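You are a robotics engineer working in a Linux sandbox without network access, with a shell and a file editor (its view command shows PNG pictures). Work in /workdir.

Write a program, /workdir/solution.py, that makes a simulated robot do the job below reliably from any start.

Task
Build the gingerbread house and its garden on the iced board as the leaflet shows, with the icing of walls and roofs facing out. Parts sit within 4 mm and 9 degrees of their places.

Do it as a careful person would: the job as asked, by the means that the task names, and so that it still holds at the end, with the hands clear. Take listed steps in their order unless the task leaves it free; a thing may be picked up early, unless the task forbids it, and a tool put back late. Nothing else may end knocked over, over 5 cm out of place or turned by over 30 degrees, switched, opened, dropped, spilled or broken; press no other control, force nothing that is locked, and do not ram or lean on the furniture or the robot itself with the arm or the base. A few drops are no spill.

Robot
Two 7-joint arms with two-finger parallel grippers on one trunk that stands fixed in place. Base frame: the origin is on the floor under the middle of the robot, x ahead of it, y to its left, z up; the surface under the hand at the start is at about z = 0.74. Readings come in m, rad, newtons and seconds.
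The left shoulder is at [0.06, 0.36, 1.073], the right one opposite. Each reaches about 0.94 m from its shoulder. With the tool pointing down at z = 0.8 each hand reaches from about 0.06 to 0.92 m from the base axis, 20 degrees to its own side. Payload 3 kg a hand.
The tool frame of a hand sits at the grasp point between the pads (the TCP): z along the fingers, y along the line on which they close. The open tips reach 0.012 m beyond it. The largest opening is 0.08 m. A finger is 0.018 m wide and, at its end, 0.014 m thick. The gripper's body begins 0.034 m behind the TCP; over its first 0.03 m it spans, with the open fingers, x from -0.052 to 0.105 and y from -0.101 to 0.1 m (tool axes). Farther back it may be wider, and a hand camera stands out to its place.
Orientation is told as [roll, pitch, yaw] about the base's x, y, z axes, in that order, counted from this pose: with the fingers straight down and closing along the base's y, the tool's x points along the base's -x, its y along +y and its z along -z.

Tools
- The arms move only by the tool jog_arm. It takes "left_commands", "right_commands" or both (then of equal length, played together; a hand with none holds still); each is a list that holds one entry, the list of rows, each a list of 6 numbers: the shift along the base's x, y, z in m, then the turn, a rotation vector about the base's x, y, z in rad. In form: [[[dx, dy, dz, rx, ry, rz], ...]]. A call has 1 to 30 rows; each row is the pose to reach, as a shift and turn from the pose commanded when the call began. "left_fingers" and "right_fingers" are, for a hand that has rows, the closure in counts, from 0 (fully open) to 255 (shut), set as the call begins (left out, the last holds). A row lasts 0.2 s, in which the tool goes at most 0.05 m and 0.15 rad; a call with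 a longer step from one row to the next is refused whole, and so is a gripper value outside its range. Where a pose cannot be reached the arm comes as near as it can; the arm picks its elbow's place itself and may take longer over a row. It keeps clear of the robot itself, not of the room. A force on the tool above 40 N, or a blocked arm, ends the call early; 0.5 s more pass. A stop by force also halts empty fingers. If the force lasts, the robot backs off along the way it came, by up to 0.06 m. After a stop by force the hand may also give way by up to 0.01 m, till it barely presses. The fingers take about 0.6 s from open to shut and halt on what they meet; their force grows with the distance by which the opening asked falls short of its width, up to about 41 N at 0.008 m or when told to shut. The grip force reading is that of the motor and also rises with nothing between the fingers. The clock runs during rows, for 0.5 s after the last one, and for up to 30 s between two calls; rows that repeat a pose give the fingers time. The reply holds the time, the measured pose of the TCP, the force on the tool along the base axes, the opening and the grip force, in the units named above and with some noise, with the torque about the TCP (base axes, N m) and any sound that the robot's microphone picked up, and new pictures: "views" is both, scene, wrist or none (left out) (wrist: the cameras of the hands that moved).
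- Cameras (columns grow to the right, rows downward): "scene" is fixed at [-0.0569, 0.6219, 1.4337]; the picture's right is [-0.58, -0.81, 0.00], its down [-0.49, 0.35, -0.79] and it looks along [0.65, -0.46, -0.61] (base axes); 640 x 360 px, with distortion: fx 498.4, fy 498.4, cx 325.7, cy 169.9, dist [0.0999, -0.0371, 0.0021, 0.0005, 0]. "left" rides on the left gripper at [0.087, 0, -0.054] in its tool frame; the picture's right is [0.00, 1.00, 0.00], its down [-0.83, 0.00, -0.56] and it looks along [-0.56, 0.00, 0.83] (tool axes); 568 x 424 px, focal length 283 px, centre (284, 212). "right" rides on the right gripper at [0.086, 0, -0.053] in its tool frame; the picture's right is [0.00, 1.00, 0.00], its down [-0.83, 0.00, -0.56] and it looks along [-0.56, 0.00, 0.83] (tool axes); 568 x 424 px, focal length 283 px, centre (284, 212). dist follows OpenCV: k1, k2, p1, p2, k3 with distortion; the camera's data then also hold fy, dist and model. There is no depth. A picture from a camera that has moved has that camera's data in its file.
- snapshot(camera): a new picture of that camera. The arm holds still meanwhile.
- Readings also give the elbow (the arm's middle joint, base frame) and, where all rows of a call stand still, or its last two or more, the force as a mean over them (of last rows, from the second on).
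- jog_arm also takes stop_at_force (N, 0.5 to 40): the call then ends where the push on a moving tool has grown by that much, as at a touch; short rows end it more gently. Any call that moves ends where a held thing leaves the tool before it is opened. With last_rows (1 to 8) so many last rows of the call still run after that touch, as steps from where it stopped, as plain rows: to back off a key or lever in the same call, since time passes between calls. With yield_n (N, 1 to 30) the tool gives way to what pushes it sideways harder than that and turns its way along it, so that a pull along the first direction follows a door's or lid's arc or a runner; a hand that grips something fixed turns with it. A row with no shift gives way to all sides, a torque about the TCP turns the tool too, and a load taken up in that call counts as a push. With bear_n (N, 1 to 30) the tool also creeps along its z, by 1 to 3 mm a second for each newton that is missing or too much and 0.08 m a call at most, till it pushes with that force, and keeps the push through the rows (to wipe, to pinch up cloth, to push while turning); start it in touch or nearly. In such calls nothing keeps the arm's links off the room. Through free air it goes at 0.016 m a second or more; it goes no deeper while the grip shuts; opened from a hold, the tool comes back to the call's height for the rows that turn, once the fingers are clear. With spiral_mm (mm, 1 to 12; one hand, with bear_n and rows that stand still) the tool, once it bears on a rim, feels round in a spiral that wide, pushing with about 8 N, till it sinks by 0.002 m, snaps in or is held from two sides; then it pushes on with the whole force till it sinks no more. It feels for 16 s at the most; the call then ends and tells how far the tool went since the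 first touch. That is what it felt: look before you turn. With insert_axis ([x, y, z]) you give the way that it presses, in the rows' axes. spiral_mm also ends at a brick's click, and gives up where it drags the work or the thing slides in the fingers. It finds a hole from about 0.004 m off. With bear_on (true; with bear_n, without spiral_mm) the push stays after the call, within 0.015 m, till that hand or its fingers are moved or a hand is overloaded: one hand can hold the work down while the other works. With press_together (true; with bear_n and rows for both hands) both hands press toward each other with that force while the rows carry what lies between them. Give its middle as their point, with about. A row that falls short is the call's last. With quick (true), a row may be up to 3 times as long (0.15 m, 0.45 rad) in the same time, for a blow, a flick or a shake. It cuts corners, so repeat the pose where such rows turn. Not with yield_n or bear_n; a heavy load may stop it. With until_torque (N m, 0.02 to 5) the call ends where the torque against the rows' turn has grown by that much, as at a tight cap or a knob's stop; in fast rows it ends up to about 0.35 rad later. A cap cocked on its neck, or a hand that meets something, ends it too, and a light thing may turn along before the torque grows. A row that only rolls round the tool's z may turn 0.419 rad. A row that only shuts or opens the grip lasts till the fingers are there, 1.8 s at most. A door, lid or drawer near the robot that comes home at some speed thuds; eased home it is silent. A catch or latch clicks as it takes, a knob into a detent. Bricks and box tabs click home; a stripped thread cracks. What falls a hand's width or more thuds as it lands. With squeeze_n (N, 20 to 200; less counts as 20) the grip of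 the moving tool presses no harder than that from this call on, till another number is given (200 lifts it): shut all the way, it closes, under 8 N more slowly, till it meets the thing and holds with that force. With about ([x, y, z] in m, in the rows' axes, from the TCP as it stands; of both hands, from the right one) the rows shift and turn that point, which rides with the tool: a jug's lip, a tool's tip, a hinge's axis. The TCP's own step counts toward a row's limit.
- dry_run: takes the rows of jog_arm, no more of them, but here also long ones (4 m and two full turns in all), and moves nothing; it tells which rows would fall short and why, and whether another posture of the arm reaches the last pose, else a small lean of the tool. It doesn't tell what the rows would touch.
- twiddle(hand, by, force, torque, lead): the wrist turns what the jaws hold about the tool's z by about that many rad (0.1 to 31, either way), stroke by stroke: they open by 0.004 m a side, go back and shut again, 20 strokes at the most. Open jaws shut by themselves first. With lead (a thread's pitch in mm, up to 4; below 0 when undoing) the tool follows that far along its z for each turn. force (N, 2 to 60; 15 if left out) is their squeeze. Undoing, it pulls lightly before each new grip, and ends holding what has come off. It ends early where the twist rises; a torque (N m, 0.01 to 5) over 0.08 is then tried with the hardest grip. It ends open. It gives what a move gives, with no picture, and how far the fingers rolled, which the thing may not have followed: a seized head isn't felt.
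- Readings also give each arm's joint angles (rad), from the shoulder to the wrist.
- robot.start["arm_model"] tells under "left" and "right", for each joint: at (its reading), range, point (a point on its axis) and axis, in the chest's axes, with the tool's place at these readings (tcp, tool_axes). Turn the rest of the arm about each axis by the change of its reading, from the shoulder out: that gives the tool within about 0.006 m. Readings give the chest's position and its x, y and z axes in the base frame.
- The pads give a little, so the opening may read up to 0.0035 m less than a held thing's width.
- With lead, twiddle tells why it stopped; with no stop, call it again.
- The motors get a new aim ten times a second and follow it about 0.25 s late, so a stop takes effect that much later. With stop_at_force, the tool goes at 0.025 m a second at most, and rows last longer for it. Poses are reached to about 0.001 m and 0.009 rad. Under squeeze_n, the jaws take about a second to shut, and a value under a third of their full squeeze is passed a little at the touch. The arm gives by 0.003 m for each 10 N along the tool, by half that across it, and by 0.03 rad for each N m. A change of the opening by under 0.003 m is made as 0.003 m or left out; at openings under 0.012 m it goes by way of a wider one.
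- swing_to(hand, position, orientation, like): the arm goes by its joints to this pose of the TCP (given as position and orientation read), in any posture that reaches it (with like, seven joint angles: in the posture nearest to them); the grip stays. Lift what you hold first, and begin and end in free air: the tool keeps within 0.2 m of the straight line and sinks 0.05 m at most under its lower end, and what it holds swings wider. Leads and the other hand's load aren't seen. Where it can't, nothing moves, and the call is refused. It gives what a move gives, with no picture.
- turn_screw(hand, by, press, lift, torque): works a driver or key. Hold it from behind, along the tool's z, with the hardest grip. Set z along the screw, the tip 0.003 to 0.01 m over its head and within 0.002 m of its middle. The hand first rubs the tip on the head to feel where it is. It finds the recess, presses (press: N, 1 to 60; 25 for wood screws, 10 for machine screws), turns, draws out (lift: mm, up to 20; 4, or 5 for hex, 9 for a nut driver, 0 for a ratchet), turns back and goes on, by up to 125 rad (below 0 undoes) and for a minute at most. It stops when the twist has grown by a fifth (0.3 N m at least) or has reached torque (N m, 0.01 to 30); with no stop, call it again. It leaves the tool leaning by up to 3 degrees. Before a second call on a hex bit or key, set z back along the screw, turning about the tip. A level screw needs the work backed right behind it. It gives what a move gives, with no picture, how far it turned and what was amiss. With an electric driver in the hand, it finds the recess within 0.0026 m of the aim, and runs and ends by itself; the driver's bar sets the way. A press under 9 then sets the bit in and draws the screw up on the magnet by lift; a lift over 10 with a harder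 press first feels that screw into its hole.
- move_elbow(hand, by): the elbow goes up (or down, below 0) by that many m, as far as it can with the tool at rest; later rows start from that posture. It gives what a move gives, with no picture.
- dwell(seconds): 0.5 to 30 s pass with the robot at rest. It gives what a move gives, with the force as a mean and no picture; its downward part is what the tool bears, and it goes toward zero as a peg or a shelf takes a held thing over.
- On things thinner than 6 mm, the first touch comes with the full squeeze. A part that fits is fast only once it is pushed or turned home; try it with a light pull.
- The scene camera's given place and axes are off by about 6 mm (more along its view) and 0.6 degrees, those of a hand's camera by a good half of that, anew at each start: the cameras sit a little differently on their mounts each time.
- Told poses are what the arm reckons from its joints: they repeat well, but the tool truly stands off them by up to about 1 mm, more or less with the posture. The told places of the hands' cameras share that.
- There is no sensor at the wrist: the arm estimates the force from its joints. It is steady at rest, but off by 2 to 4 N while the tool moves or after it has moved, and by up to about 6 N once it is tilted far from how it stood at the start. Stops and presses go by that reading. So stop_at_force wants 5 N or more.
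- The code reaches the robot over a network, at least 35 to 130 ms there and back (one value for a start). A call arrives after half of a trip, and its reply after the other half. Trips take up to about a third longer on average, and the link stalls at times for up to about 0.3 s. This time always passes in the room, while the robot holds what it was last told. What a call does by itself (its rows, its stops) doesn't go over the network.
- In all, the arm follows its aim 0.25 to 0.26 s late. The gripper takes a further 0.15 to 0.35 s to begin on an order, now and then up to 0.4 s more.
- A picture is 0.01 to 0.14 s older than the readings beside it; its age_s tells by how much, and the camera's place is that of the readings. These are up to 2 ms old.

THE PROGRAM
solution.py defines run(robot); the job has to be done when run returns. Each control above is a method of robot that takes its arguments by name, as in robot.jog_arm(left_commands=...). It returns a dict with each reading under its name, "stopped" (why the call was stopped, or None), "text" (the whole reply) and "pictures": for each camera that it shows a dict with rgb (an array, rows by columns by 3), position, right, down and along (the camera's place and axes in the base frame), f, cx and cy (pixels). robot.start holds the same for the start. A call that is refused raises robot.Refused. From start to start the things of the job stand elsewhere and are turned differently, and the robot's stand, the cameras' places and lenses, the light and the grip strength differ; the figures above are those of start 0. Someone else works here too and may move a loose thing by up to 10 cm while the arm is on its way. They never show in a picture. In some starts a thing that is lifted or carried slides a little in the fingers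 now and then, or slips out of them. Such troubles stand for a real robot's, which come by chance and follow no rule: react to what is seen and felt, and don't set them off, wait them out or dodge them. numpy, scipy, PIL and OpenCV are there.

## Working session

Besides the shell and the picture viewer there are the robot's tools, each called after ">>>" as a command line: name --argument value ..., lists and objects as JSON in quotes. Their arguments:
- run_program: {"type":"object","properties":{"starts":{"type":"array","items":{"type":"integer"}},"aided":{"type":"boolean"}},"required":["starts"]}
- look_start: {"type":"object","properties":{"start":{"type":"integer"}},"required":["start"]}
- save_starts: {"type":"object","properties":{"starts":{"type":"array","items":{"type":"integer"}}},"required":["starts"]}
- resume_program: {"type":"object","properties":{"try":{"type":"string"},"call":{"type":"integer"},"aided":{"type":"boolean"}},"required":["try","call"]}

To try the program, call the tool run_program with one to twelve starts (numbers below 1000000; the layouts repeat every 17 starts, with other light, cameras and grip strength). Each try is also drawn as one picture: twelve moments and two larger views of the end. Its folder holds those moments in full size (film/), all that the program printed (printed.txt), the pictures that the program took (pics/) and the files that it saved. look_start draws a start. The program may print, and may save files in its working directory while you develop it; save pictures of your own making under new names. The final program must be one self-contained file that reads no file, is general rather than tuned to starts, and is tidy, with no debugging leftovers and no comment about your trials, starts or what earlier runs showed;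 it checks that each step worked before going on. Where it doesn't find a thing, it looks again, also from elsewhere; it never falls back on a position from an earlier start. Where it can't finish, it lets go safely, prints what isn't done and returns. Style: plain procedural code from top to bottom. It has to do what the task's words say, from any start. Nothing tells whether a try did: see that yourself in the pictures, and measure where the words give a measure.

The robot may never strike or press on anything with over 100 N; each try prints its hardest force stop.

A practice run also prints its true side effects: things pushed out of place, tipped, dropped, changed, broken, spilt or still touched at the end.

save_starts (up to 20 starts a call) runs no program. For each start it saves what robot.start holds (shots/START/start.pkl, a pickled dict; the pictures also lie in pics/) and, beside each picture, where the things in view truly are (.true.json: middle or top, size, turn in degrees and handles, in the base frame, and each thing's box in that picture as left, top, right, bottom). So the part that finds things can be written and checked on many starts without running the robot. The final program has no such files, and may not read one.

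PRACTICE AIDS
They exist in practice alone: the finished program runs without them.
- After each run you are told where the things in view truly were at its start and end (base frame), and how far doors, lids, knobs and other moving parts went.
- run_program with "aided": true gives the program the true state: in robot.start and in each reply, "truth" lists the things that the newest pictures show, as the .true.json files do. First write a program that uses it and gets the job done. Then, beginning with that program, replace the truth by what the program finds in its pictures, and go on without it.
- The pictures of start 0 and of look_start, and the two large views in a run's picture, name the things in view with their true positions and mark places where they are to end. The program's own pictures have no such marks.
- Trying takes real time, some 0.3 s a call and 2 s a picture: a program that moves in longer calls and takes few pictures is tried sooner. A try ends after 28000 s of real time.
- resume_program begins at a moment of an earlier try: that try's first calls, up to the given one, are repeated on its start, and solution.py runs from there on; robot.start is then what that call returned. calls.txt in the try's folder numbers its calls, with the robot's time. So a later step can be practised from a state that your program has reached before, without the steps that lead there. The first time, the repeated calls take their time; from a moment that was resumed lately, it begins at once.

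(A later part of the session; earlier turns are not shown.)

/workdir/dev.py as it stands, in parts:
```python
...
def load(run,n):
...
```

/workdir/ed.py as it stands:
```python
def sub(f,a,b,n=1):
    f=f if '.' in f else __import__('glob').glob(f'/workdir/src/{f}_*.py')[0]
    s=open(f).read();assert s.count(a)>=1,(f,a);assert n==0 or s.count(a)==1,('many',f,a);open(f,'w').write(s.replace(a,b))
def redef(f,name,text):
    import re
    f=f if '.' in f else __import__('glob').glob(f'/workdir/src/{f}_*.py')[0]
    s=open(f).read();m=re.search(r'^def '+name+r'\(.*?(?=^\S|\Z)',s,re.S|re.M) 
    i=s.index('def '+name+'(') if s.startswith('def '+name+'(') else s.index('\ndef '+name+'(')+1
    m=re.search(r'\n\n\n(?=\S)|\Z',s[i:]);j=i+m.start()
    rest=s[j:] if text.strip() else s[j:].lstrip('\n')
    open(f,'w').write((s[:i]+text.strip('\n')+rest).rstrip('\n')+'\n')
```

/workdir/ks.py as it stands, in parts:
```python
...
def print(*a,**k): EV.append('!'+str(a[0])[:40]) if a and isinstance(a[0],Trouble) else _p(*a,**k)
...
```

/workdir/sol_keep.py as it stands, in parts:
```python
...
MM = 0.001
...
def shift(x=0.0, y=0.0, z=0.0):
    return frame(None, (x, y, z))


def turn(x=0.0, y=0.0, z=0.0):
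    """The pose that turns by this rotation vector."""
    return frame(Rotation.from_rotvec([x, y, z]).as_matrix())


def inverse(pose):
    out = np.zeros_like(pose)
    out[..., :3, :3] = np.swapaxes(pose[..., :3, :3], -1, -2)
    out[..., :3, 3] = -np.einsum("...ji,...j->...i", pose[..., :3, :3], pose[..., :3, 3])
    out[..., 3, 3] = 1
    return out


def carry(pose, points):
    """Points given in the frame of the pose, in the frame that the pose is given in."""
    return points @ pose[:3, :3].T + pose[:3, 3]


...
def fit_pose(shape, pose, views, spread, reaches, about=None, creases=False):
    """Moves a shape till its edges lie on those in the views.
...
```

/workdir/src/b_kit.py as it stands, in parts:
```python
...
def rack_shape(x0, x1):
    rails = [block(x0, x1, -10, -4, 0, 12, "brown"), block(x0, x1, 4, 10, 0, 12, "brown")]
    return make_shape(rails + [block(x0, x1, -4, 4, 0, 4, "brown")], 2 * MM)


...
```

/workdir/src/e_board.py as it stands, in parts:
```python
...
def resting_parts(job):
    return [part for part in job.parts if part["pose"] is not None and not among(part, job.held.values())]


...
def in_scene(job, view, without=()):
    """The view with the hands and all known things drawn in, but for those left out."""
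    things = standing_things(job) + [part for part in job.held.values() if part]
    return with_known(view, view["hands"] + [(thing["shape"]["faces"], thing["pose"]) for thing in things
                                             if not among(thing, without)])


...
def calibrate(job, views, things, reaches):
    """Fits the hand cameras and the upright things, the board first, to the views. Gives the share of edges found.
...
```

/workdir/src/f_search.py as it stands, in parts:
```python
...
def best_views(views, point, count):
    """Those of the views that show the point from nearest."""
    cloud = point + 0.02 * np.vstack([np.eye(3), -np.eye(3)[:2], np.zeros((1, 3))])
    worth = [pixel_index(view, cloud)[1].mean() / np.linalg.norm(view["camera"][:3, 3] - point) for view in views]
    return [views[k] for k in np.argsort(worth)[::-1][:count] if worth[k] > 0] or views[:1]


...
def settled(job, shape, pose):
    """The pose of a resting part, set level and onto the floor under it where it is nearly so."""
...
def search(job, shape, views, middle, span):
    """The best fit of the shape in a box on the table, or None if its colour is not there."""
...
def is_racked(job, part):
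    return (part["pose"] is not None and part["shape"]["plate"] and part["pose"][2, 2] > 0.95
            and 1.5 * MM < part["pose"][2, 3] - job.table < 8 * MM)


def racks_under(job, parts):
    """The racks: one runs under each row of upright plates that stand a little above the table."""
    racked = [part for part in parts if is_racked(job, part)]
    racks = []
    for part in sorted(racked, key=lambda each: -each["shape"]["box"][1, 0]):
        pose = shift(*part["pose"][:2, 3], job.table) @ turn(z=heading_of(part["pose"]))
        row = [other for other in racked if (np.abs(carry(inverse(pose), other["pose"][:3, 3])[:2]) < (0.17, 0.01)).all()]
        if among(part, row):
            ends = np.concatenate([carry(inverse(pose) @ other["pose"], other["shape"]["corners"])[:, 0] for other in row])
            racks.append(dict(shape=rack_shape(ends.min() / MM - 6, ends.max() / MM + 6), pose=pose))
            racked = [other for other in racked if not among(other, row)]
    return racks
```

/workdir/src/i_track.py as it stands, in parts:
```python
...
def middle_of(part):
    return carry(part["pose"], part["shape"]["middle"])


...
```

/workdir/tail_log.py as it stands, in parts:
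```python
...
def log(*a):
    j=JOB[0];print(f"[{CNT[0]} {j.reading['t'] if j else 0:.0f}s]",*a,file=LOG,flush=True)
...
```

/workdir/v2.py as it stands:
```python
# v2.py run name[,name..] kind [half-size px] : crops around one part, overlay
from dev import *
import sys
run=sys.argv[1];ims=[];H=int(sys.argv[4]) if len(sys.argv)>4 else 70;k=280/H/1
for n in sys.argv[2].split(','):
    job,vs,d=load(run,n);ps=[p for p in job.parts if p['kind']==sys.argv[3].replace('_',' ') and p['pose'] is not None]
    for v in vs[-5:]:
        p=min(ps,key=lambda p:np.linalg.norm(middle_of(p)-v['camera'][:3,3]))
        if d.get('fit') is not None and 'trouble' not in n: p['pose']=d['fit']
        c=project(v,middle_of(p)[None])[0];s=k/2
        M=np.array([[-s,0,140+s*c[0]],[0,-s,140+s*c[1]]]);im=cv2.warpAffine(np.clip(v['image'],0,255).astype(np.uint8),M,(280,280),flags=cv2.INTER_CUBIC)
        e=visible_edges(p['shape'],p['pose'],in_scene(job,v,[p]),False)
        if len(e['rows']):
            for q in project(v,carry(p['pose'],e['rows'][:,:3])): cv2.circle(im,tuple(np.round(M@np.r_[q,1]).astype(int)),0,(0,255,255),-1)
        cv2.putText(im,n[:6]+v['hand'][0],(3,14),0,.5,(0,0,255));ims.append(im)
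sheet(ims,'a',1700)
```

```bash
cd /workdir && export OMP_NUM_THREADS=1 OPENBLAS_NUM_THREADS=1; sed -n 60,100p dev.py; sed -n 135,280p src/f_search.py; python - <<'E'
import pickle,glob,numpy as np,re
E=[]
for r in sorted(glob.glob('/workdir/runs/0[234]*_start*')):
    f=sorted(glob.glob(r+'/d*_plan.pkl'))
    if not f or not glob.glob(r+'/d*_calib.pkl'): continue
    d=pickle.load(open(f[0],'rb'));B=np.linalg.inv(d['board'])
    row=[]
    for T,b in d['racks']:
        L=B@T;ends=[(L@[x,0,0,1])[0] for x in b[:,0]]
        e=[min((x-t for t in(.135,.06,-.01,-.08)),key=abs)*1000 for x in ends];row.append(max(e,key=abs))
    E+=row
    if max(map(abs,row))>1.5: print(r[-12:],np.round(row,1))
print(len(E),np.std(E))
E
```

```text
        if part['shape']['plate']: job.stands.append(shift(*part['pose'][:2,3],job.table+RACK_FLOOR)@turn(z=np.arctan2(part['pose'][1,0],part['pose'][0,0])))
        if i==n: return job,part,st,goal
        part['pose']=goal;part['done']=1
def load(run,n):
    f=sorted(glob.glob(f'/workdir/runs/{run}/d{n:04d}_*.pkl' if isinstance(n,int) else f'/workdir/runs/{run}/d{n}*.pkl'))[0];d=ld(f)
    job=SimpleNamespace(robot=None,random=np.random.default_rng(1),watching=None,overview=[],doubts=[],**{k:d[k] for k in('reading','table','in_hand','width','mount','balance','lens','arms','aim','setbacks')})
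    for h in HANDS: job.arms[h].setdefault('ranges',np.array(ld('/workdir/shots/0/start.pkl')['arm_model'][h]['range']))
    for k in('offset','bias','sag'): setattr(job,k,d.get(k,{h:np.zeros(3) for h in HANDS}))
    job.parts=[dict(kind=k,shape=SHAPES[k],pose=T) for k,T in d['parts']];job.held={h:job.parts[i[0]] if i else None for h,i in d['held'].items()}
    job.board=dict(shape=BOARD,pose=d['board']);job.leaflet=dict(shape=LEAFLET,pose=d['leaflet'],margin=3*MM);job.fixtures=[job.leaflet,job.board]
    for T,b in d['racks']: job.fixtures.append(dict(shape=rack_shape(b[0,0]/MM,b[1,0]/MM),pose=T))
    vs=[]
    for v in d['views']:
        p=dict(v['picture'],rgb=cv2.imdecode(v['picture']['rgb'],1)[...,::-1]);m=make_view(p,job.balance[v['hand']]);vs.append(dict(v,picture=p,image=m['image'],maps=m['maps']))
    return job,vs,d
def tw(T): t=to_twist(T);return f"{(t[:3]*1000).round(1)}{np.degrees(t[3:]).round(1)}"
def rel(a,b): return f"{((a[:3,3]-b[:3,3])*1000).round(1)}{np.degrees(rotation_vector(a@inverse(b))).round(1)}"
def fixstops(st):
    for s in st:
        if not hasattr(s,'drag'): s.drag=(0,0,0)
        if not hasattr(s,'rest'): s.rest=s.pose
    return st
    """The best of the poses that put the shape's box in different places."""
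    marks = placed_points(poses, shape["middle"] + np.vstack([np.zeros(3), np.diag(shape["box"][1] - shape["middle"])]))
    marks[:, 1:] = np.abs(marks[:, 1:] - marks[:, :1])
    order, kept = np.argsort(-scores)[:40 * count], []
    while len(order) and len(kept) < count:
        kept.append(order[0])
        order = order[np.abs(marks[order] - marks[order[0]]).max((1, 2)) > apart]
    return poses[kept]


def judged_fit(shape, pose, views, spread, reaches, credit=0.7, **options):
    """A fit, with how sure it is by edges and colours, and its merit against other fits in the same views."""
    pose, share, evidence = fit_pose(shape, pose, views, spread, reaches, **options)
    score, seen = colour_score(shape, pose[None], views, 600, credit)
    colour = step_up(score[0] / (seen[0] + 0.01), -0.4, 0.3)
    return SimpleNamespace(pose=pose, sureness=share * colour, colour=colour, views=views, evidence=evidence,
                           merit=share * colour * max(score[0], 0.01) * shape["surface"][:, 6].sum())


def tracked_fit(job, shape, pose, views, spread, about, tries):
    """Fits a part that has most likely stayed at the pose. A fit farther off, by about spread, has to be clearly better."""
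    stayed = judged_fit(shape, pose, views, np.minimum(spread, np.repeat([0.25 * MM, 0.003], 3)), (2.5, 2, 2),
                        about=about, creases=True)
    fits = []
    enough = (0.88, 0.75, 0.75, 0.75, SURE)
    while len(fits) < tries and max(fit.sureness for fit in fits + [stayed]) < enough[min(len(fits), 4)]:
        start = about @ from_twist(job.random.normal(size=6) * spread * min(len(fits) / 6, 1.5)) @ inverse(about) @ pose
        fits.append(judged_fit(shape, start, views, spread, (9, 7, 5, 4, 3, 2, 2, 2), about=about, creases=True))
    moved = max(fits, key=lambda fit: fit.sureness * fit.merit, default=stayed)
    more = moved.merit > stayed.merit and moved.sureness * moved.evidence > stayed.sureness * stayed.evidence
    return moved if more and moved.sureness > stayed.sureness + 0.08 else stayed


def is_doubtful(fit):
    """Whether the views speak against a fit. Few edges may stand out where a part is seen against its like."""
    return fit.sureness < 0.3 if fit.evidence > 40 else fit.colour < 0.4


def settled(job, shape, pose):
    """The pose of a resting part, set level and onto the floor under it where it is nearly so."""
    middle = carry(pose, shape["middle"])
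    axis = np.abs(pose[2, :3]).argmax()
    level = turn(*np.cross(pose[:3, axis] * np.sign(pose[2, axis]), UP))
    level = shift(*middle) @ level @ shift(*-middle) @ pose
    if np.linalg.norm(carry(level, shape["corners"]) - carry(pose, shape["corners"]), axis=1).max() > 2.5 * MM:
        return pose
    floors = job.table + np.array([0, BOARD_HEIGHT - SLOT_DEPTH, BOARD_HEIGHT] + [RACK_FLOOR] * shape["plate"])
    fall = min(floors - lowest_corner(shape, level[None])[0], key=abs)
    return shifted(level, fall * UP * (abs(fall) < 2 * MM))


def intrusion(job, shape, pose, without):
    """The share of the shape's skin that would lie inside the table or inside other things."""
    skin, middle = carry(pose, shape["skin"][::2]), carry(pose, shape["middle"])
    inside = skin[:, 2] < job.table - 2.5 * MM
    for thing in standing_things(job):
        reach = shape["radius"] + thing["shape"]["radius"]
        if not among(thing, without) and np.linalg.norm(middle_of(thing) - middle) < reach:
            inside |= distance_from(thing["shape"], thing["pose"], skin) < -2 * MM
    return inside.mean()


def refit(job, shape, pose, views, without=()):
    """Fits a resting part from a rough pose. A fit counts for little where the part has no room, or is barely in sight."""
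    fit = judged_fit(shape, pose, views, np.repeat([6 * MM, 0.12], 3), (7, 7, 5, 4, 3, 2, 2, 2), credit=0.2)
    trust = (1 - 0.8 * step_up(intrusion(job, shape, fit.pose, without), 0.02, 0.1)) * step_up(fit.evidence, 10, 70)
    fit.sureness, fit.merit = fit.sureness * trust, fit.merit * trust
    return fit


def best_nearby(job, shape, fit, without=()):
    """The fit, or a better one just beside it: a line of icing may have passed for an edge."""
    nudges = [shift(x=x * MM, z=z * MM) for x, z in ((10, 0), (-10, 0), (0, 10), (0, -10))
              if fit.sureness < CERTAIN and shape["radius"] > 25 * MM]
    return max([fit] + [refit(job, shape, fit.pose @ nudge, fit.views, without) for nudge in nudges],
               key=lambda each: each.merit)


def icing_forward(shape, pose, views):
    """Evidence that a plate's icing lies on its -y face (above 0) or on its other face (below 0)."""
    solid = shape["solids"][0]
    grid = np.stack(np.meshgrid(*[np.arange(solid["low"][k], solid["high"][k], 1.3 * MM) for k in range(3)]), -1)[0]
    grid = grid[outline_distance(solid, grid) < -2.5 * MM]
    evidence = 0
    for view in views:
        to_eye = unit(carry(inverse(pose), view["camera"][:3, 3]) - shape["middle"])
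        index, visible = pixel_index(view, carry(pose, grid * (1, -np.sign(to_eye[1]), 1)))
        if visible.sum() > 50 and abs(to_eye[1]) > 0.3:
            blue = view["image"][index][visible, 2] + 8
            iced = np.mean(blue > 1.8 * np.median(blue))
            evidence -= to_eye[1] * visible.mean() * np.clip(iced / 0.03 - 1, -1, 1)
    return evidence


def search(job, shape, views, middle, span):
    """The best fit of the shape in a box on the table, or None if its colour is not there."""
    cloud = colour_cloud(job, shape, views, middle, span)
    if len(cloud) < 2:
        return None
    poses = scatter(job, shape, cloud, int(np.clip(12 * len(cloud), 3000, 16000)))
    poses = distinct(shape, poses, colour_score(shape, poses, views, 36)[0], 50, 12 * MM)
    poses = distinct(shape, *climb(job, shape, poses, views), 6, 8 * MM)
    fits = [refit(job, shape, pose, best_views(views, carry(pose, shape["middle"]), 6)) for pose in poses]
    best = max(fits, key=lambda fit: fit.sureness * fit.merit)
    centre = shift(*shape["middle"])
    flipped = climb(job, shape, np.array([best.pose @ centre @ flip @ inverse(centre) for flip in FLIPS]), best.views)[0]
    fits = [best] + [refit(job, shape, pose, best.views) for pose in (best.pose, *flipped)]
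    return best_nearby(job, shape, max(fits, key=lambda fit: fit.merit))


def likeliest_part(job, part, fit):
    """Among the missing parts that look alike, the one that fits best where this one was found, with its fit."""
    best = part, fit
    for rival in job.parts:
        shape = rival["shape"]
        if (rival["pose"] is None and shape is not part["shape"] and shape["colour"] == part["shape"]["colour"]
                and 0.7 < shape["radius"] / part["shape"]["radius"] < 1.45):
            starts = np.array([fit.pose, fit.pose @ shift(*part["shape"]["middle"] - shape["middle"])])
            for start in (fit.pose, *climb(job, shape, starts, fit.views)[0]):
                other = refit(job, shape, start, fit.views)
                if other.merit > best[1].merit:
                    best = rival, other
    return best


def search_missing(job, views, middle, span, needed):
    """Looks for the parts without a pose, the large ones first. Gives the places of finds that were not sure enough."""
    hints, seen = [], None
    for part in sorted(job.parts, key=lambda each: -each["shape"]["surface"][:, 6].sum()):
        while part["pose"] is None:
            seen = seen or [in_scene(job, view) for view in views]
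            fit = search(job, part["shape"], seen, middle, span)
            if fit is None or fit.sureness < needed:
                hints += [carry(fit.pose, part["shape"]["middle"])] if fit and fit.sureness > 0.1 else []
                break
            found, fit = likeliest_part(job, part, fit)
            turned = found["shape"]["plate"] and icing_forward(found["shape"], fit.pose, seen) < 0
            found["pose"] = settled(job, found["shape"], fit.pose) @ turn(z=np.pi * turned)
            seen = None
    return hints


def is_racked(job, part):
    return (part["pose"] is not None and part["shape"]["plate"] and part["pose"][2, 2] > 0.95
            and 1.5 * MM < part["pose"][2, 3] - job.table < 8 * MM)

020_start127 [-0.2 -0.4  0.2  0.2  0.7  2.2  0.6]
023_start123 [ 0.5 -0.2  1.6  1.   0.5  0.7  0.5]
023_start127 [-0.5 -0.5  0.1  0.2  0.4  0.4 -2.8]
023_start130 [0.8 0.4 0.8 1.  1.5 0.9 1.3]
025_start127 [ 0.5  0.2  0.4  0.4  0.9  0.7 -2.8]
027_start141 [0.7 1.1 1.2 1.8 1.6 1.7 2. ]
027_start145 [1.8 0.5 0.9 2.  1.5 1.  1.2]
029_start137 [1.4 1.4 1.4 1.  1.6 1.4 0.8]
029_start145 [1.9 0.4 0.9 1.3 1.3 1.1 1.1]
037_start158 [-0.4 -0.9  0.2  0.1  0.3  3.2 -0.2]
037_start163 [-0.5 -0.1  0.3  0.3 -0.2  2.4  0.6]
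041_start163 [-0.5 -0.2  0.3  0.2  0.3  2.6  1. ]
041_start164 [1.  1.  1.4 1.7 1.  8.1 0.6]
041_start165 [-0.3  0.3  0.2  0.3  0.3  1.6  0.2]
280 0.8130543035911971
```

```bash
cd /workdir && export OMP_NUM_THREADS=1 OPENBLAS_NUM_THREADS=1; grep -n "def fit_pose" -A32 src/c_vision.py; grep -n "def calibrate" -A42 src/e_board.py; grep -n "def in_scene" -A14 src/*.py; grep -n "def standing_things" -A6 src/*.py; grep -n "def edge_matches\|def find_edges\|^def " src/c_vision.py
```

```text
191:def fit_pose(shape, pose, views, spread, reaches, about=None, creases=False):
192-    """Moves a shape till its edges lie on those in the views.
193-
194-    The pose stays near its first value by spread: shifts and turns in the frame about, or the shape's middle.
195-    Gives the pose, the share of its edges that was found, and how many of their points were in sight."""
196-    about = pose @ shift(*shape["middle"]) if about is None else about
197-    held, twist = inverse(about) @ pose, np.zeros(6)
198-    for count, reach in enumerate(reaches):
199-        if count % 2 == 0:
200-            edges = [visible_edges(shape, pose, view, creases) for view in views]
201-        matches = [(*match_edges(seen, pose, view, reach), seen["telling"]) for seen, view in zip(edges, views)]
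202-        points, gradient, misses, weights, strength, telling = [np.concatenate(column) for column in zip(*matches)]
203-        effect = motion_effect(points, gradient, shifted(about, about[:3, :3] @ twist[:3]))
204-        step = robust_solve(effect, misses, weights, twist, spread, max(reach / 3, 0.7))
205-        twist += step
206-        pose = about @ from_twist(twist) @ held
207-    found = (strength > 0.35) & (np.abs(misses - effect @ step) < 1.2)
208-    return pose, (found & telling).sum() / (telling.sum() + 5), telling.sum()
128:def calibrate(job, views, things, reaches):
129-    """Fits the hand cameras and the upright things, the board first, to the views. Gives the share of edges found.
130-
131-    A camera sits off on its mount, an arm stands off its told poses, and it does so a little more in each view."""
132-    spread = np.array([(0.05, 0.05, 0.05, 0.001, 0.001, 0.05)] + [(0.003, 0.003, 0.001, 0.02, 0.003, 0.03)] * len(things[1:])
133-                      + [np.repeat(pair, 3) for pair in [(6 * MM, 0.01)] * 2 + [(0.6 * MM, 1e-6)] * 2
134-                         + [(0.4 * MM, 0.0007)] * len(views)])
135-    twists = np.zeros(spread.shape)
136-    mounts, offsets, sags = len(things) + np.array([0, 2, 4])
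137-    twists[mounts:offsets] = [to_twist(job.mount[hand]) for hand in HANDS]
138-    twists[offsets:sags, :3] = [job.offset[hand] for hand in HANDS]
139-    starts = [thing["pose"] for thing in things]
140-    for count, reach in enumerate(reaches):
141-        effects, rows = [], []
142-        for k, view in enumerate(views):
143-            side = HANDS.index(view["hand"])
144-            view["camera"] = (shifted(view["told"], twists[offsets + side, :3]) @ from_twist(twists[sags + k])
145-                              @ from_twist(twists[mounts + side]))
146-            if count % 3 == 0:
147-                seen = in_scene(job, view, [job.leaflet])
148-                view["edges"] = [visible_edges(thing["shape"], thing["pose"], seen) for thing in things]
149-            for j, (thing, edges) in enumerate(zip(things, view["edges"])):
150-                points, gradient, misses, weights, _ = match_edges(edges, thing["pose"], view, reach)
151-                effect = np.zeros((len(points), *twists.shape))
152-                effect[:, j] = motion_effect(points, gradient, thing["pose"])
153-                effect[:, mounts + side] = effect[:, sags + k] = -motion_effect(points, gradient, view["camera"])
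154-                effect[:, offsets + side, :3] = -gradient
155-                effects.append(sparse.csr_array(effect.reshape(len(points), twists.size)))
156-                rows.append((misses, weights * edges["telling"]))
157-        effect, (misses, weights) = sparse.vstack(effects), np.hstack(rows)
158-        twists += robust_solve(effect, misses, weights, twists.ravel(), spread.ravel(), max(reach / 4, 0.6)).reshape(-1, 6)
159-        for thing, start, twist in zip(things, starts, twists):
160-            thing["pose"] = start @ from_twist(twist)
161-    share = np.mean((weights > 0.2) & (np.abs(misses) < 1)) if len(misses) else 0
162-    if share > 0.4:
163-        job.table = things[0]["pose"][2, 3] - BOARD_HEIGHT
164-        for side, hand in enumerate(HANDS):
165-            job.mount[hand], job.offset[hand] = from_twist(twists[mounts + side]), twists[offsets + side, :3]
166-            tie_tool_to_camera(job, hand, [view for view in views if view["hand"] == hand])
167-    return share
168-
169-
170-def tie_tool_to_camera(job, hand, views):
src/e_board.py:27:def in_scene(job, view, without=()):
src/e_board.py-28-    """The view with the hands and all known things drawn in, but for those left out."""
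src/e_board.py-29-    things = standing_things(job) + [part for part in job.held.values() if part]
src/e_board.py-30-    return with_known(view, view["hands"] + [(thing["shape"]["faces"], thing["pose"]) for thing in things
src/e_board.py-31-                                             if not among(thing, without)])
src/e_board.py-32-
src/e_board.py-33-
src/e_board.py-34-def cameras_around(target, distances):
src/e_board.py-35-    """Camera poses that look at the target, with the heading, dip, roll and distance of each."""
src/e_board.py-36-    grid = np.meshgrid(np.arange(-180, 180, 15) * DEG, np.array([20, 30, 42, 55, 70, 85]) * DEG,
src/e_board.py-37-                       np.array([0, -40, 40, -90, 90, 180]) * DEG, distances)
src/e_board.py-38-    heading, dip, roll, distance = [values.ravel() for values in grid]
src/e_board.py-39-    cameras = np.tile(np.eye(4), (len(roll), 1, 1))
src/e_board.py-40-    cameras[:, :3, :3] = Rotation.from_euler("ZYZ", np.c_[heading, dip + 90 * DEG, roll + 90 * DEG]).as_matrix()
src/e_board.py-41-    cameras[:, :3, 3] = target - cameras[:, :3, 2] * distance[:, None]
src/e_board.py:9:def standing_things(job):
src/e_board.py-10-    return job.fixtures + resting_parts(job)
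src/e_board.py-11-
src/e_board.py-12-
src/e_board.py-13-def hand_faces(job, hand):
src/e_board.py-14-    boxes = hand_boxes(job.reading[hand + "_opening"]) + np.array([[-1], [1]]) * (1.5 * MM, 0, 1.5 * MM)
src/e_board.py-15-    return [face for box in boxes for face in box_faces(box)], tool_pose(job, hand)
8:def project(view, points):
13:def sample(image, pixels):
19:def step_up(values, low, high):
23:def colour_maps(image):
38:def make_view(picture, balance=(1, 1, 1)):
52:def cut_at_lens(ring):
64:def with_known(view, things):
95:def pixel_index(view, points):
105:def explained(view, colour):
111:def visible_edges(shape, pose, view, creases=False):
137:def match_edges(edges, pose, view, reach):
176:def motion_effect(points, gradient, about):
181:def robust_solve(effect, misses, weights, offset, spread, width):
191:def fit_pose(shape, pose, views, spread, reaches, about=None, creases=False):
```

```bash
cd /workdir && export OMP_NUM_THREADS=1 OPENBLAS_NUM_THREADS=1; cat > t82.py <<'E'
from dev import *
import sys
def err(job,T,b):
    L=inverse(job.board['pose'])@T;ends=[(L@[x,0,0,1])[0] for x in b[:,0]]
    return max([min((x-t for t in(.135,.06,-.01,-.08)),key=abs)*1000 for x in ends],key=abs)
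for run in sys.argv[1:]:
    f=sorted(glob.glob(f'runs/{run}/d*_calib.pkl'))[0]
    job,vs,d=load(run,f.split('/d')[-1][:-4])
    calibrate(job,vs,[job.board]+[p for p in job.parts if is_racked(job,p)],(4,3,3,2,2,2))
    for p in resting_parts(job): p['pose']=settled(job,p['shape'],p['pose'])
    job.fixtures[2:]=racks_under(job,job.parts);t=time.process_time()
    a=[];b=[];s=[]
    for r in job.fixtures[2:]:
        a.append(err(job,r['pose'],r['shape']['box']))
        V=[in_scene(job,v,[r]) for v in best_views(vs,middle_of(r),6)]
        P,sh,n=fit_pose(r['shape'],r['pose'],V,np.array([1e-5,2*MM,1e-5,1e-5,1e-5,0.015]),(5,4,3,2,2,2),creases=True)
        b.append(err(job,P,r['shape']['box']));s.append(sh)
    print(run,np.round(a,1),np.round(b,1),np.round(s,2),round(time.process_time()-t,1))
E
timeout 500 python t82.py 041_start164 041_start163 041_start165 037_start158 025_start127 023_start127 027_start141 041_start166 041_start138 041_start139
```

```text
Traceback (most recent call last):
  File "/workdir/t82.py", line 15, in <module>
    V=[in_scene(job,v,[r]) for v in best_views(vs,middle_of(r),6)]
                                    ~~~~~~~~~~^^^^^^^^^^^^^^^^^^^
  File "/workdir/src/f_search.py", line 73, in best_views
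    worth = [pixel_index(view, cloud)[1].mean() / np.linalg.norm(view["camera"][:3, 3] - point) for view in views]
             ~~~~~~~~~~~^^^^^^^^^^^^^
  File "/workdir/src/c_vision.py", line 102, in pixel_index
    return index, inside & (local[..., 2] > 0.02) & (local[..., 2] < view["depth"][index] + 4 * MM)
                                                                     ~~~~^^^^^^^^^
KeyError: 'depth'
```

```bash
cd /workdir && export OMP_NUM_THREADS=1 OPENBLAS_NUM_THREADS=1; sed -i 's/V=\[in_scene(job,v,\[r\]) for v in best_views(vs,middle_of(r),6)\]/V=best_views([in_scene(job,v,[r]) for v in vs],middle_of(r),6)/' t82.py; timeout 550 python t82.py 041_start164 041_start163 041_start165 037_start158 025_start127 023_start127 027_start141 041_start166 041_start138 041_start139
```

```text
041_start164 [0.9 1.1 1.5 1.8 8.1 0.6] [ 3.2  5.5  1.9  1.4  6.9 -0.1] [0.01 0.   0.05 0.03 0.06 0.  ] 3.9
041_start163 [-0.5 -0.1  0.2  0.2  0.2  2.7] [ 1.8  2.2 -2.1 -1.9 -1.1 -6.3] [0.01 0.01 0.02 0.   0.03 0.04] 3.9
041_start165 [-0.4  0.3  0.3  0.3  0.3  0.3] [ 2.1  2.1 -1.8 -1.2 -1.5  1.9] [0.   0.   0.03 0.   0.02 0.03] 3.7
037_start158 [ 0.3 -0.9  0.2  0.1  0.4  2.9] [ 1.8  2.  -2.7 -1.  -1.8  1.9] [0.   0.01 0.06 0.03 0.02 0.03] 3.6
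025_start127 [ 0.6  0.3  0.5  0.6  1.   0.8 -2.8] [ 2.1  2.5 -3.9  1.5 -1.3 -1.7  2.6] [0.01 0.02 0.14 0.01 0.   0.02 0.02] 4.8
023_start127 [-0.5 -0.5  0.1  0.2  0.3  0.4] [ 1.6  2.2 -2.8  0.9 -1.8  2.2] [0.   0.03 0.06 0.02 0.   0.02] 4.0
027_start141 [0.7 1.  1.2 1.8 1.6 1.8 2. ] [ 2.9 -2.5  2.6  2.5  1.2  2.9  0.7] [0.   0.07 0.03 0.02 0.   0.   0.03] 4.5
041_start166 [0.4 0.3 0.5 0.9 0.5 1.  0.4] [ 2.9  2.4 -1.7 -0.8  1.8  5.4  2.2] [0.01 0.05 0.04 0.   0.02 0.07 0.05] 4.3
041_start138 [-0.4 -0.5  0.2 -0.   0.5  0.2  0.4] [ 2.1  1.7 -1.6 -0.9 -1.5  1.8  2.1] [0.   0.04 0.05 0.02 0.   0.07 0.06] 4.7
041_start139 [0.4 0.9 0.3 0.3 0.4 0.5 0.2] [ 2.7  3.  -1.8  0.7  1.7 -1.1 -0.9] [0.   0.02 0.04 0.02 0.01 0.08 0.04] 4.2
```

```bash
cd /workdir && export OMP_NUM_THREADS=1 OPENBLAS_NUM_THREADS=1; cat > e28.py <<'E'
from ed import *
sub('f','''            ends = np.concatenate([carry(inverse(pose) @ other["pose"], other["shape"]["corners"])[:, 0] for other in row])
            racks.append(dict(shape=rack_shape(ends.min() / MM - 6, ends.max() / MM + 6), pose=pose))
''','''            along, off, _ = np.vstack([carry(inverse(pose) @ other["pose"], other["shape"]["box"] * (1, 0, 0))
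                                       for other in row]).T
            slant, offset = np.polyfit(along, off, 1)
            racks.append(dict(shape=rack_shape(along.min() / MM - 6, along.max() / MM + 6),
                              pose=pose @ shift(y=offset) @ turn(z=slant)))
''')
E
python e28.py; sed -i '/V=best_views/,/b.append/d' t82.py; timeout 550 python t82.py 041_start164 041_start163 041_start165 037_start158 025_start127 027_start141 041_start166; a=$(grep -n "did not get hold" runs/041_start139/log.txt | head -1 | cut -d: -f1); sed -n "$((a-6)),+22p" runs/041_start139/log.txt | cut -c1-200;  a=$(grep -n "did not get hold" runs/041_start164/log.txt | head -1 | cut -d: -f1); sed -n "$((a-4)),+8p" runs/041_start164/log.txt | cut -c1-200; sed -n 306,318p runs/041_start164/log.txt | cut -c1-200
```

```text
041_start164 [0.5 1.  1.5 1.3 5.9 0.6] [] [] 0.0
041_start163 [-0.5 -0.1  0.2 -0.4 -0.1  2.3] [] [] 0.0
041_start165 [-0.4  0.   0.3 -0.1  0.1  0.3] [] [] 0.0
037_start158 [0.2 0.3 0.2 0.1 0.3 5.1] [] [] 0.0
025_start127 [ 0.4  0.2  0.5  0.4  0.6  0.7 -2.8] [] [] 0.0
027_start141 [0.6 1.  0.8 1.7 1.6 1.8 2. ] [] [] 0.0
041_start166 [0.4 0.3 0.5 0.7 0.4 0.8 0.4] [] [] 0.0
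[750 1571s]   held s0.61 n265 stay/5 ch [-0.1 -0.  -0.1][-0.   0.1  0. ] goal [-0.2  0.9 -0.2][-0.1  0.2  0.2]  TRUE[ 0.6 -0.1  0.9] yaw-2.0 tilt0
[754 1578s]   PLACED tall fir tip s0.69 n375 stay/5 [-0.3  0.8 -0. ][-0.  -0.   0.2] TRUE[-0.3  0.1  0.7] yaw-2.0 tilt0
[754 1578s] STEP short fir tip
[754 1578s] PLAN short fir tip 2s r w32 p[ 0 -1 47] z[ 0.26  0.   -0.97] c1.3 g8.0 s0.0 > r w32 p[ 0 -1 47] z[ 0.    0.26 -0.97] c1.4 g7.7 s0.0 GOAL
[761 1600s]   watch 3s ('[571.4  78.5 972.9][88.8 80.9  2.9]', False)
[762 1601s]   grip s0.84 c1.0 n149 MOVED from 0.75/2 [-0.1  0.2  0.1][ 0.2 -0.8  0.7]  TRUE[0.9 0.4 0.6] yaw-90.0 tilt0
[769 1613s] TROUBLE the right hand did not get hold of the short fir tip: the fingers shut to 22 mm s0.84 n149
[799 1673s]   REVIEW short fir tip lost s0.04
[799 1673s]     search short fir tip s0.85 [ 860.4 -384.2  755.7][-77.2  77.1 -63.8]
[799 1673s]   NEAR [ 0.85 -0.39  0.76] 3s missing [] 0
[799 1673s] STEP short fir tip
[799 1673s] PLAN short fir tip 14s r w50 p[  0 -11  11] z[ 0.33 -0.   -0.94] c2.9 g3.6 s0.0 > MEET l w41 p[ 0 11 28] z[-0.   -0.61 -0.79] c2.4[ 0.65 -0.27  0.87]
[803 1698s]   grip s0.81 c1.0 n186 stay/2 [0.3 0.3 0.2][ 0.   0.1 -0. ]  TRUE[-0.   0.9  0.2] yaw-90.0 tilt102
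[806 1704s]   opening 0.0474 w50.0 7.2 F [0.4, 0.6, 1.6]
[816 1724s]   held s0.78 n406 MOVED from 0.65/2 ch [-0.2  0.1 -0.9][ 1.2 -0.   0. ] goal [-106.2 -372.8  104. ][-156.5   -1.4    1.3]  TRUE[-0.2 -0.3 -0.1] yaw-179.0 tilt157
[816 1724s]   grip s0.78 c1.0 n406 MOVED from 0.65/2 [-0.2  0.1 -0.9][ 1.2 -0.   0. ]  TRUE[-0.2 -0.3 -0.1] yaw-179.0 tilt157
[820 1732s]   opening 0.0394 w41.4 8.0 F [-4.7, 0.9, 0.9]
[824 1740s] STEP short fir tip
[824 1740s] PLAN short fir tip 2s l w41 p[ 0 11 28] z[ 0.   -0.87  0.5 ] c0.0 > MEET r w32 p[  0 -12  46] z[ 0.08  0.96 -0.26] c2.8 g8.0 s0.0[0.72 0.22 0.88]
[835 1763s]   held s0.60 n305 MOVED from 0.38/5 ch [ 1.  -0.8  0.6][ 0.1 -2.5 -1.6] goal [-39.4 109.4 115. ][ 28.5 -22.    5.2]  TRUE[-6.1 -0.6  2.4] yaw-1.0 tilt38
[835 1763s]   grip s0.60 c1.0 n305 MOVED from 0.38/5 [ 1.  -0.8  0.6][ 0.1 -2.5 -1.6]  TRUE[-6.1 -0.6  2.4] yaw-1.0 tilt38
[839 1771s]   opening 0.0304 w32.0 7.5 F [2.1, -1.2, 2.8]
[843 1780s] STEP short fir tip
[1170 1978s] PLAN fence 3s r w6 p[ 2  0 29] z[-0.    0.26 -0.97] c0.2 g8.0 s0.0 > r w6 p[ 2  0 29] z[ 0.    0.26 -0.97] c0.3 g8.0 s0.0 GOAL
[1177 2001s]   watch 2s ('[356.5  26.4 877.9][118.4  36.8  73.4]', False)
[1178 2002s]   grip s0.72 c1.0 n139 MOVED from 0.01/5 [-3.8  0.5  0.1][-0.1  1.4 -0.2]  TRUE[ 8.  -0.7  0.4] yaw-90.0 tilt23
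[1179 2002s]   STOP right stopped in row 10 (right hand): the force on the tool changed by as mu F [2.5, -0.1, -1.7] at [0.7097, -0.2881, 0.7962]
[1180 2006s] TROUBLE the right hand did not get hold of the fence: stopped in row 10 (right hand): the force on the tool changed by as much as was asked; the commanded pose now lies on the row's line,
[1213 2080s]   REVIEW fence [ 0.5 -0.4  0.3][ 0.3 19.8  0.1] s0.39
[1213 2080s]   NEAR [ 0.71 -0.28  0.76] 1s missing [] 0
[1213 2080s] STEP right fence
[1213 2080s] PLAN fence 3s r w6 p[21  0 29] z[-0.    0.26 -0.96] c1.1 g8.0 s0.4 > r w6 p[21  0 29] z[ 0.    0.26 -0.97] c1.2 g8.0 s0.0 GOAL
[987 1608s]   opening 0.0402 w41.4 12.2 F [1.2, 0.1, 5.3]
[994 1627s]   held s0.62 n303 MOVED from 0.49/5 ch [-0.   0.3 -0.1][ 4.9 -0.6  0.4] goal [-0.6 -0.3 77.8][ 5.2 -0.8  0.5]  TRUE[ 1.4 -0.3  0.8] yaw0.0 tilt5
[998 1631s]   held s0.63 n265 stay/5 ch [ 0.2  0.  -0. ][ 0. -0.  0.] goal [ 0.4 -0.2 60.8][0.2 0.1 0.1]  TRUE[ 2.2 -0.3  0.5] yaw0.0 tilt1
[1002 1640s]   held s0.42 n103 MOVED from 0.26/21 ch [-0.1 -4.1 -5.2][ 1.3 -0.7  0.5] goal [ 0.3 -4.3 -4.9][ 1.5 -0.7  0.6]  TRUE[1.5 4.5 6.4] yaw0.0 tilt1
[1006 1646s]   PLACED short fir tip s0.62 n274 stay/5 [ 0.  -0.4 -0.1][-0.   0.2  0. ] TRUE[ 1.6 -0.2  1.4] yaw0.0 tilt0
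[1006 1646s] STEP left red gumdrop
[1006 1646s] PLAN red gumdrop 11s r w17 p[ 0 -2 25] z[ 0.45 -0.22 -0.87] c2.1 g5.2 s0.0 > r w17 p[ 0 -2 25] z[ 0.48 -0.15 -0.86] c2.6 g5.7 s0.2 GOAL
[1010 1669s] TROUBLE the right hand finds no way s0.00 n0
[1010 1669s] STEP left red gumdrop
[1010 1669s] PLAN red gumdrop 11s l w17 p[ 0 -3 21] z[ 0.62  0.33 -0.71] c1.3 g5.6 s0.0 > l w17 p[ 0 -3 21] z[ 0.67  0.22 -0.7 ] c2.8 g4.4 s0.5 GOAL
[1014 1690s]   watch 4s False
[1015 1694s]   grip s0.92 c1.0 n107 stay/1 [-0.5  0.2 -0. ][ 0. -0.  0.]  TRUE[161.1 374.3   1.2] yaw145.0 tilt0
[1019 1701s]   opening 0.0159 w17.2 10.4 F [-0.9, 1.5, -2.7]
```

```bash
cd /workdir && export OMP_NUM_THREADS=1 OPENBLAS_NUM_THREADS=1; python - <<'E'
import pickle,numpy as np
np.set_printoptions(suppress=True,precision=4)
for n in ('d0762_grip','d0769_trouble','d0799_near'):
    d=pickle.load(open(f'/workdir/runs/041_start139/{n}.pkl','rb'))
    r=d['reading']
    print(n,{k:r[k] for k in r if k.startswith('right_') and k[6:] in('position','orientation','opening','joint angles')},d['bias']['right'])
    print([(t['name'],t['centre'],t['yaw'],t['tilt']) for t in r.get('truth') or [] if 'short' in t['name']])
E
sed -n 761,771p runs/041_start139/calls.txt; python v2.py 041_start139 0762_grip "short fir tip" 110; sed -n 105,165p src/b_kit.py
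```

```text
d0762_grip {'right_position': [0.8389, -0.3852, 0.8442], 'right_orientation': [-0.002, 0.26, -3.133], 'right_opening': 0.0437, 'right_joint angles': [-0.721, 1.257, 1.063, 1.318, -1.236, 0.955, -2.663]} [ 0.0002 -0.0004 -0.    ]
[('short fir foot', [0.76, -0.108, 0.786], -90.0, 0), ('short fir tip', [0.855, -0.385, 0.777], -90.0, 0)]
d0769_trouble {'right_position': [0.8377, -0.3856, 0.8435], 'right_orientation': [-0.002, 0.272, -3.119], 'right_opening': 0.0433, 'right_joint angles': [-0.742, 1.274, 1.087, 1.333, -1.269, 0.953, -2.667]} [ 0.0002 -0.0004 -0.    ]
[('short fir foot', [0.76, -0.108, 0.786], -90.0, 0), ('short fir tip', [0.893, -0.383, 0.75], -90.0, 102)]
d0799_near {'right_position': [0.8511, -0.336, 0.9096], 'right_orientation': [-0.001, -0.02, -1.567], 'right_opening': 0.08, 'right_joint angles': [-0.194, 1.089, 0.483, 0.852, -0.464, 1.286, 1.752]} [ 0.0002 -0.0004 -0.    ]
[('short fir foot', [0.76, -0.108, 0.786], -90.0, 0), ('short fir tip', [0.893, -0.383, 0.75], -90.0, 102)]
761 1600.1 s jog_arm
762 1600.9 s jog_arm
763 1603.3 s jog_arm
764 1605.5 s jog_arm
765 1607.0 s jog_arm
766 1608.3 s jog_arm
767 1609.7 s jog_arm
768 1610.9 s jog_arm
769 1612.9 s jog_arm
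770 1613.1 s dry_run
771 1618.6 s jog_arm
TALL_TIERS = [(15, 14.5), (29, 14.5), (16, 38.5), (24, 38.5), (13, 62.5), (18.5, 62.5)]
SHORT_TIERS = [(15, 10.5), (25, 10.5), (14, 28), (20.7, 28), (11.5, 44.5), (16, 44.5)]
BOARD = board_shape()
LEAFLET = make_shape([block(-210, 210, 0, 3, 0, 297, "any")], 3 * MM)
LEAFLET_LEAN = turn(z=-90 * DEG) @ turn(x=-30 * DEG)
LEAFLET_BOUND = shift(0.13, 0, -BOARD_HEIGHT) @ LEAFLET_LEAN    # the leaflet stands no nearer to the board than this
UNSEEN_HEIGHT = 0.11                                            # nothing else on the table is taller than this
SHAPES = {
    "side wall": plate([(0, 0), (58, 0), (58, 74)] + notch(43, 74, -33.5)[::-1] + [(0, 74)],
                       both_sides((0, 0, 0, 74), (14, 0, 14, 74), (28, 0, 28, 74), (52, 0, 52, 74),
                                  (17, 0, 17, 32), (17, 52.5, 17, 74), (26, 42, 58, 42)),
                       holes=[rectangle(8, 26, 32, 52.5), rectangle(-26, -8, 32, 52.5)]),
    "door gable": gable(arch(13, 30) + [(13, 0)], [(13, 18, 47, 18), (13, 28, 47, 28), (0, 39.4, 0, 103)]),
    "window gable": gable([(0, 0)], [(0, 0, 0, 51.3), (0, 68.7, 0, 103)], [polygon(10.3, 12, 0, 60)]),
    "door": plate([(0, 0), (12.5, 0)] + arch(12.5, 37.2)[::-1],
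                  across(*[(12.5, z) for z in (5, 10, 20, 32, 36.5)]) + both_sides((0, 0, 0, 49.7)), "red",
                  twins=[ABOUT_FACE]),
    "roof": roof(),
    "ridge": plate([(0, 0)] + notch(43, 0, 8) + [(60, 0), (60, 38), (14.5, 38), (12.5, 33), (0, 33)],
                   both_sides((0, 0, 0, 33), (25, 0, 25, 38), (52, 0, 52, 38)), twins=[ABOUT_FACE]),
    "chimney": chimney(),
    "tall fir foot": fir_foot(TALL_TIERS, (8.5, 87), 43.5),
    "short fir foot": fir_foot(SHORT_TIERS, (8.5, 65), 33),
    "tall fir tip": fir_tip(TALL_TIERS, (2, 92), 37),
    "short fir tip": fir_tip(SHORT_TIERS, (2, 66), 26),
    "red gumdrop": gumdrop("red"),
    "yellow gumdrop": gumdrop("yellow"),
    "fence": plate([(0, 0), (37, 0), (37, 33), (30, 40), (23, 33), (23, 24), (17, 24), (17, 33), (10, 40), (3, 33),
                    (3, 24), (0, 24)], both_sides((10, 0, 10, 40), (30, 0, 30, 40)) + across((37, 12), (37, 24)),
                   twins=[ABOUT_FACE]),
}


def step(name, kind, place, heading, rise, rests_on=(), lean=0, covers=()):
    """A step of the leaflet: a part's place on the board, and from how high it has to come straight down."""
    pose = shift(*np.array(place) * MM) @ turn(z=heading * DEG) @ turn(x=lean * DEG)
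    return dict(name=name, kind=kind, pose=pose, rise=rise * MM, rests_on=rests_on, needs={*rests_on, *covers})


WALLS, GABLES = ("left wall", "right wall"), ("front gable", "rear gable")
STEPS = [
    step("left wall", "side wall", (HOUSE_X, 33, -8), 180, 8),
    step("right wall", "side wall", (HOUSE_X, -33, -8), 0, 8),
    step("rear gable", "window gable", (HOUSE_X + 43, 0, 0), 90, 66, WALLS),
    step("front gable", "door gable", (HOUSE_X - 43, 0, 0), -90, 66, WALLS),
    step("door", "door", (-27.1, 5, -8), 35, 8),
    step("left roof", "roof", (HOUSE_X, 52, 59.3), 180, 8, GABLES, -45),
    step("right roof", "roof", (HOUSE_X, -52, 59.3), 0, 8, GABLES, -45),
    step("ridge", "ridge", (HOUSE_X, 0, 84.2), 0, 22, GABLES),
    step("chimney", "chimney", (HOUSE_X, 0, 108.3), 90, 15, ("ridge",), covers=("left roof", "right roof")),
    step("tall fir foot", "tall fir foot", (HOUSE_X, 108, -8), -90, 8),
    step("short fir foot", "short fir foot", (HOUSE_X, -108, -8), -90, 8),
    step("tall fir tip", "tall fir tip", (HOUSE_X, 108, 0), 0, 79, ("tall fir foot",)),
    step("short fir tip", "short fir tip", (HOUSE_X, -108, 0), 0, 57, ("short fir foot",)),
    step("left red gumdrop", "red gumdrop", (-58, 30, -8), 0, 8),
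    step("right red gumdrop", "red gumdrop", (-58, -30, -8), 0, 8),
    step("left yellow gumdrop", "yellow gumdrop", (-92, 30, -8), 0, 8),
    step("right yellow gumdrop", "yellow gumdrop", (-92, -30, -8), 0, 8),
    step("left fence", "fence", (-90, 93, -8), -90, 8),
    step("right fence", "fence", (-90, -93, -8), -90, 8),
]
```

View /workdir/pics/a.png

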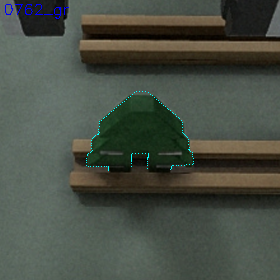

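```bash
cd /workdir && python - <<'E'
import glob,re,collections
S=collections.defaultdict(lambda:[0,0,[]])
T=collections.Counter()
for f in sorted(glob.glob('runs/0[234]*_start*/log.txt')):
    if int(f[5:8])<21 or int(f[5:8]) in(30,31,32,33,34,35,36,37,38,39,40): continue
    L=open(f).read().split('\n');plan=None
    for l in L:
        m=re.search(r'PLAN (\w+ fir tip) \d+s (\w) (w\d+) p\[(.*?)\] z\[(.*?)\]',l)
        if m:
            z=[float(x) for x in m[5].split()];p=[int(x) for x in m[4].split()]
            plan=(m[1],m[3],p[2],round(abs(z[0]),1));S[plan][0]+=1
        elif 'PLAN' in l: plan=None
        if 'TROUBLE' in l:
            T[re.sub(r'left|right|\d+|s\d.*|tall|short|red|yellow','',l.split('TROUBLE')[1])[:70]]+=1
            if plan: S[plan][1]+=1;S[plan][2].append(f[5:17]+l.split('TROUBLE')[1][:75]);plan=None
for k in sorted(S): print(k,S[k])
for k,v in T.most_common(): print(v,k)
E
```

```text
('short fir tip', 'w32', 44, 0.0) [1, 0, []]
('short fir tip', 'w32', 46, 0.0) [1, 0, []]
('short fir tip', 'w32', 47, 0.3) [4, 3, ['027_start151 the right hand did not get hold of the short fir tip: the fingers shut to ', '029_start139 the right hand did not get hold of the short fir tip: the fingers shut to ', '041_start139 the right hand did not get hold of the short fir tip: the fingers shut to ']]
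('short fir tip', 'w32', 48, 0.0) [19, 1, ['027_start151 the right hand did not get hold of the short fir tip: out of reach s0.76 n']]
('short fir tip', 'w41', 27, 0.0) [1, 0, []]
('short fir tip', 'w41', 28, 0.0) [1, 0, []]
('short fir tip', 'w41', 28, 0.3) [1, 1, ['029_start139 the short fir tip has slid in the right hand s0.65 n377']]
('short fir tip', 'w41', 31, 0.1) [1, 0, []]
('short fir tip', 'w41', 31, 0.4) [7, 0, []]
('short fir tip', 'w41', 31, 0.5) [2, 1, ['023_start129 the short fir tip is not seen well in the right hand s0.16 n135']]
('short fir tip', 'w41', 32, 0.0) [1, 0, []]
('short fir tip', 'w50', 11, 0.3) [1, 0, []]
('tall fir tip', 'w37', 61, 0.6) [1, 0, []]
('tall fir tip', 'w37', 63, 0.3) [5, 0, []]
('tall fir tip', 'w37', 63, 0.5) [1, 1, ['025_start131 the left hand did not get hold of the tall fir tip: the fingers shut to 28']]
('tall fir tip', 'w37', 64, 0.0) [22, 1, ['025_start131 the tall fir tip slipped out of the left hand s0.72 n233']]
('tall fir tip', 'w37', 64, 0.1) [2, 0, []]
('tall fir tip', 'w37', 65, 0.3) [1, 0, []]
('tall fir tip', 'w37', 66, 0.4) [1, 0, []]
('tall fir tip', 'w6', 79, 0.0) [2, 0, []]
15  the  hand finds no way 
9  the  gumdrop has slid too far in the  hand 
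9  the window gable slipped out of the  hand 
6  the  hand did not get hold of the window gable: the fingers shut to  
6  no way was found to move the chimney 
5  the roof is not seen where it was 
5  the door is not seen well in the  hand 
4  the door slipped out of the  hand 
4  the  hand did not get hold of the  fir tip: the fingers shut to  mm 
4  the door does not go in 
3  the  gumdrop is not seen where it was 
3  the  hand did not get hold of the roof: the fingers shut to  mm 
3  no chimney was found 
2  the chimney is not seen where it was 
1  the window gable is stuck: out of reach 
1  the  fir tip is not seen well in the  hand 
1  the fence slipped out of the  hand 
1  the  fir foot is not seen where it was 
1  the  fir tip slipped out of the  hand 
1  the fence is not seen where it was 
1  the  hand did not get hold of the  fir tip: out of reach 
1  no way was found to move the  fir foot 
1  the  hand was stopped on its way: stopped in row  ( hand): the held t
1  the  fir tip has slid in the  hand 
1  the  gumdrop slipped out of the  hand 
1  no  gumdrop was found 
1  the roof slipped out of the  hand 
1  the  hand did not get hold of the fence: stopped in row  ( hand): the
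```

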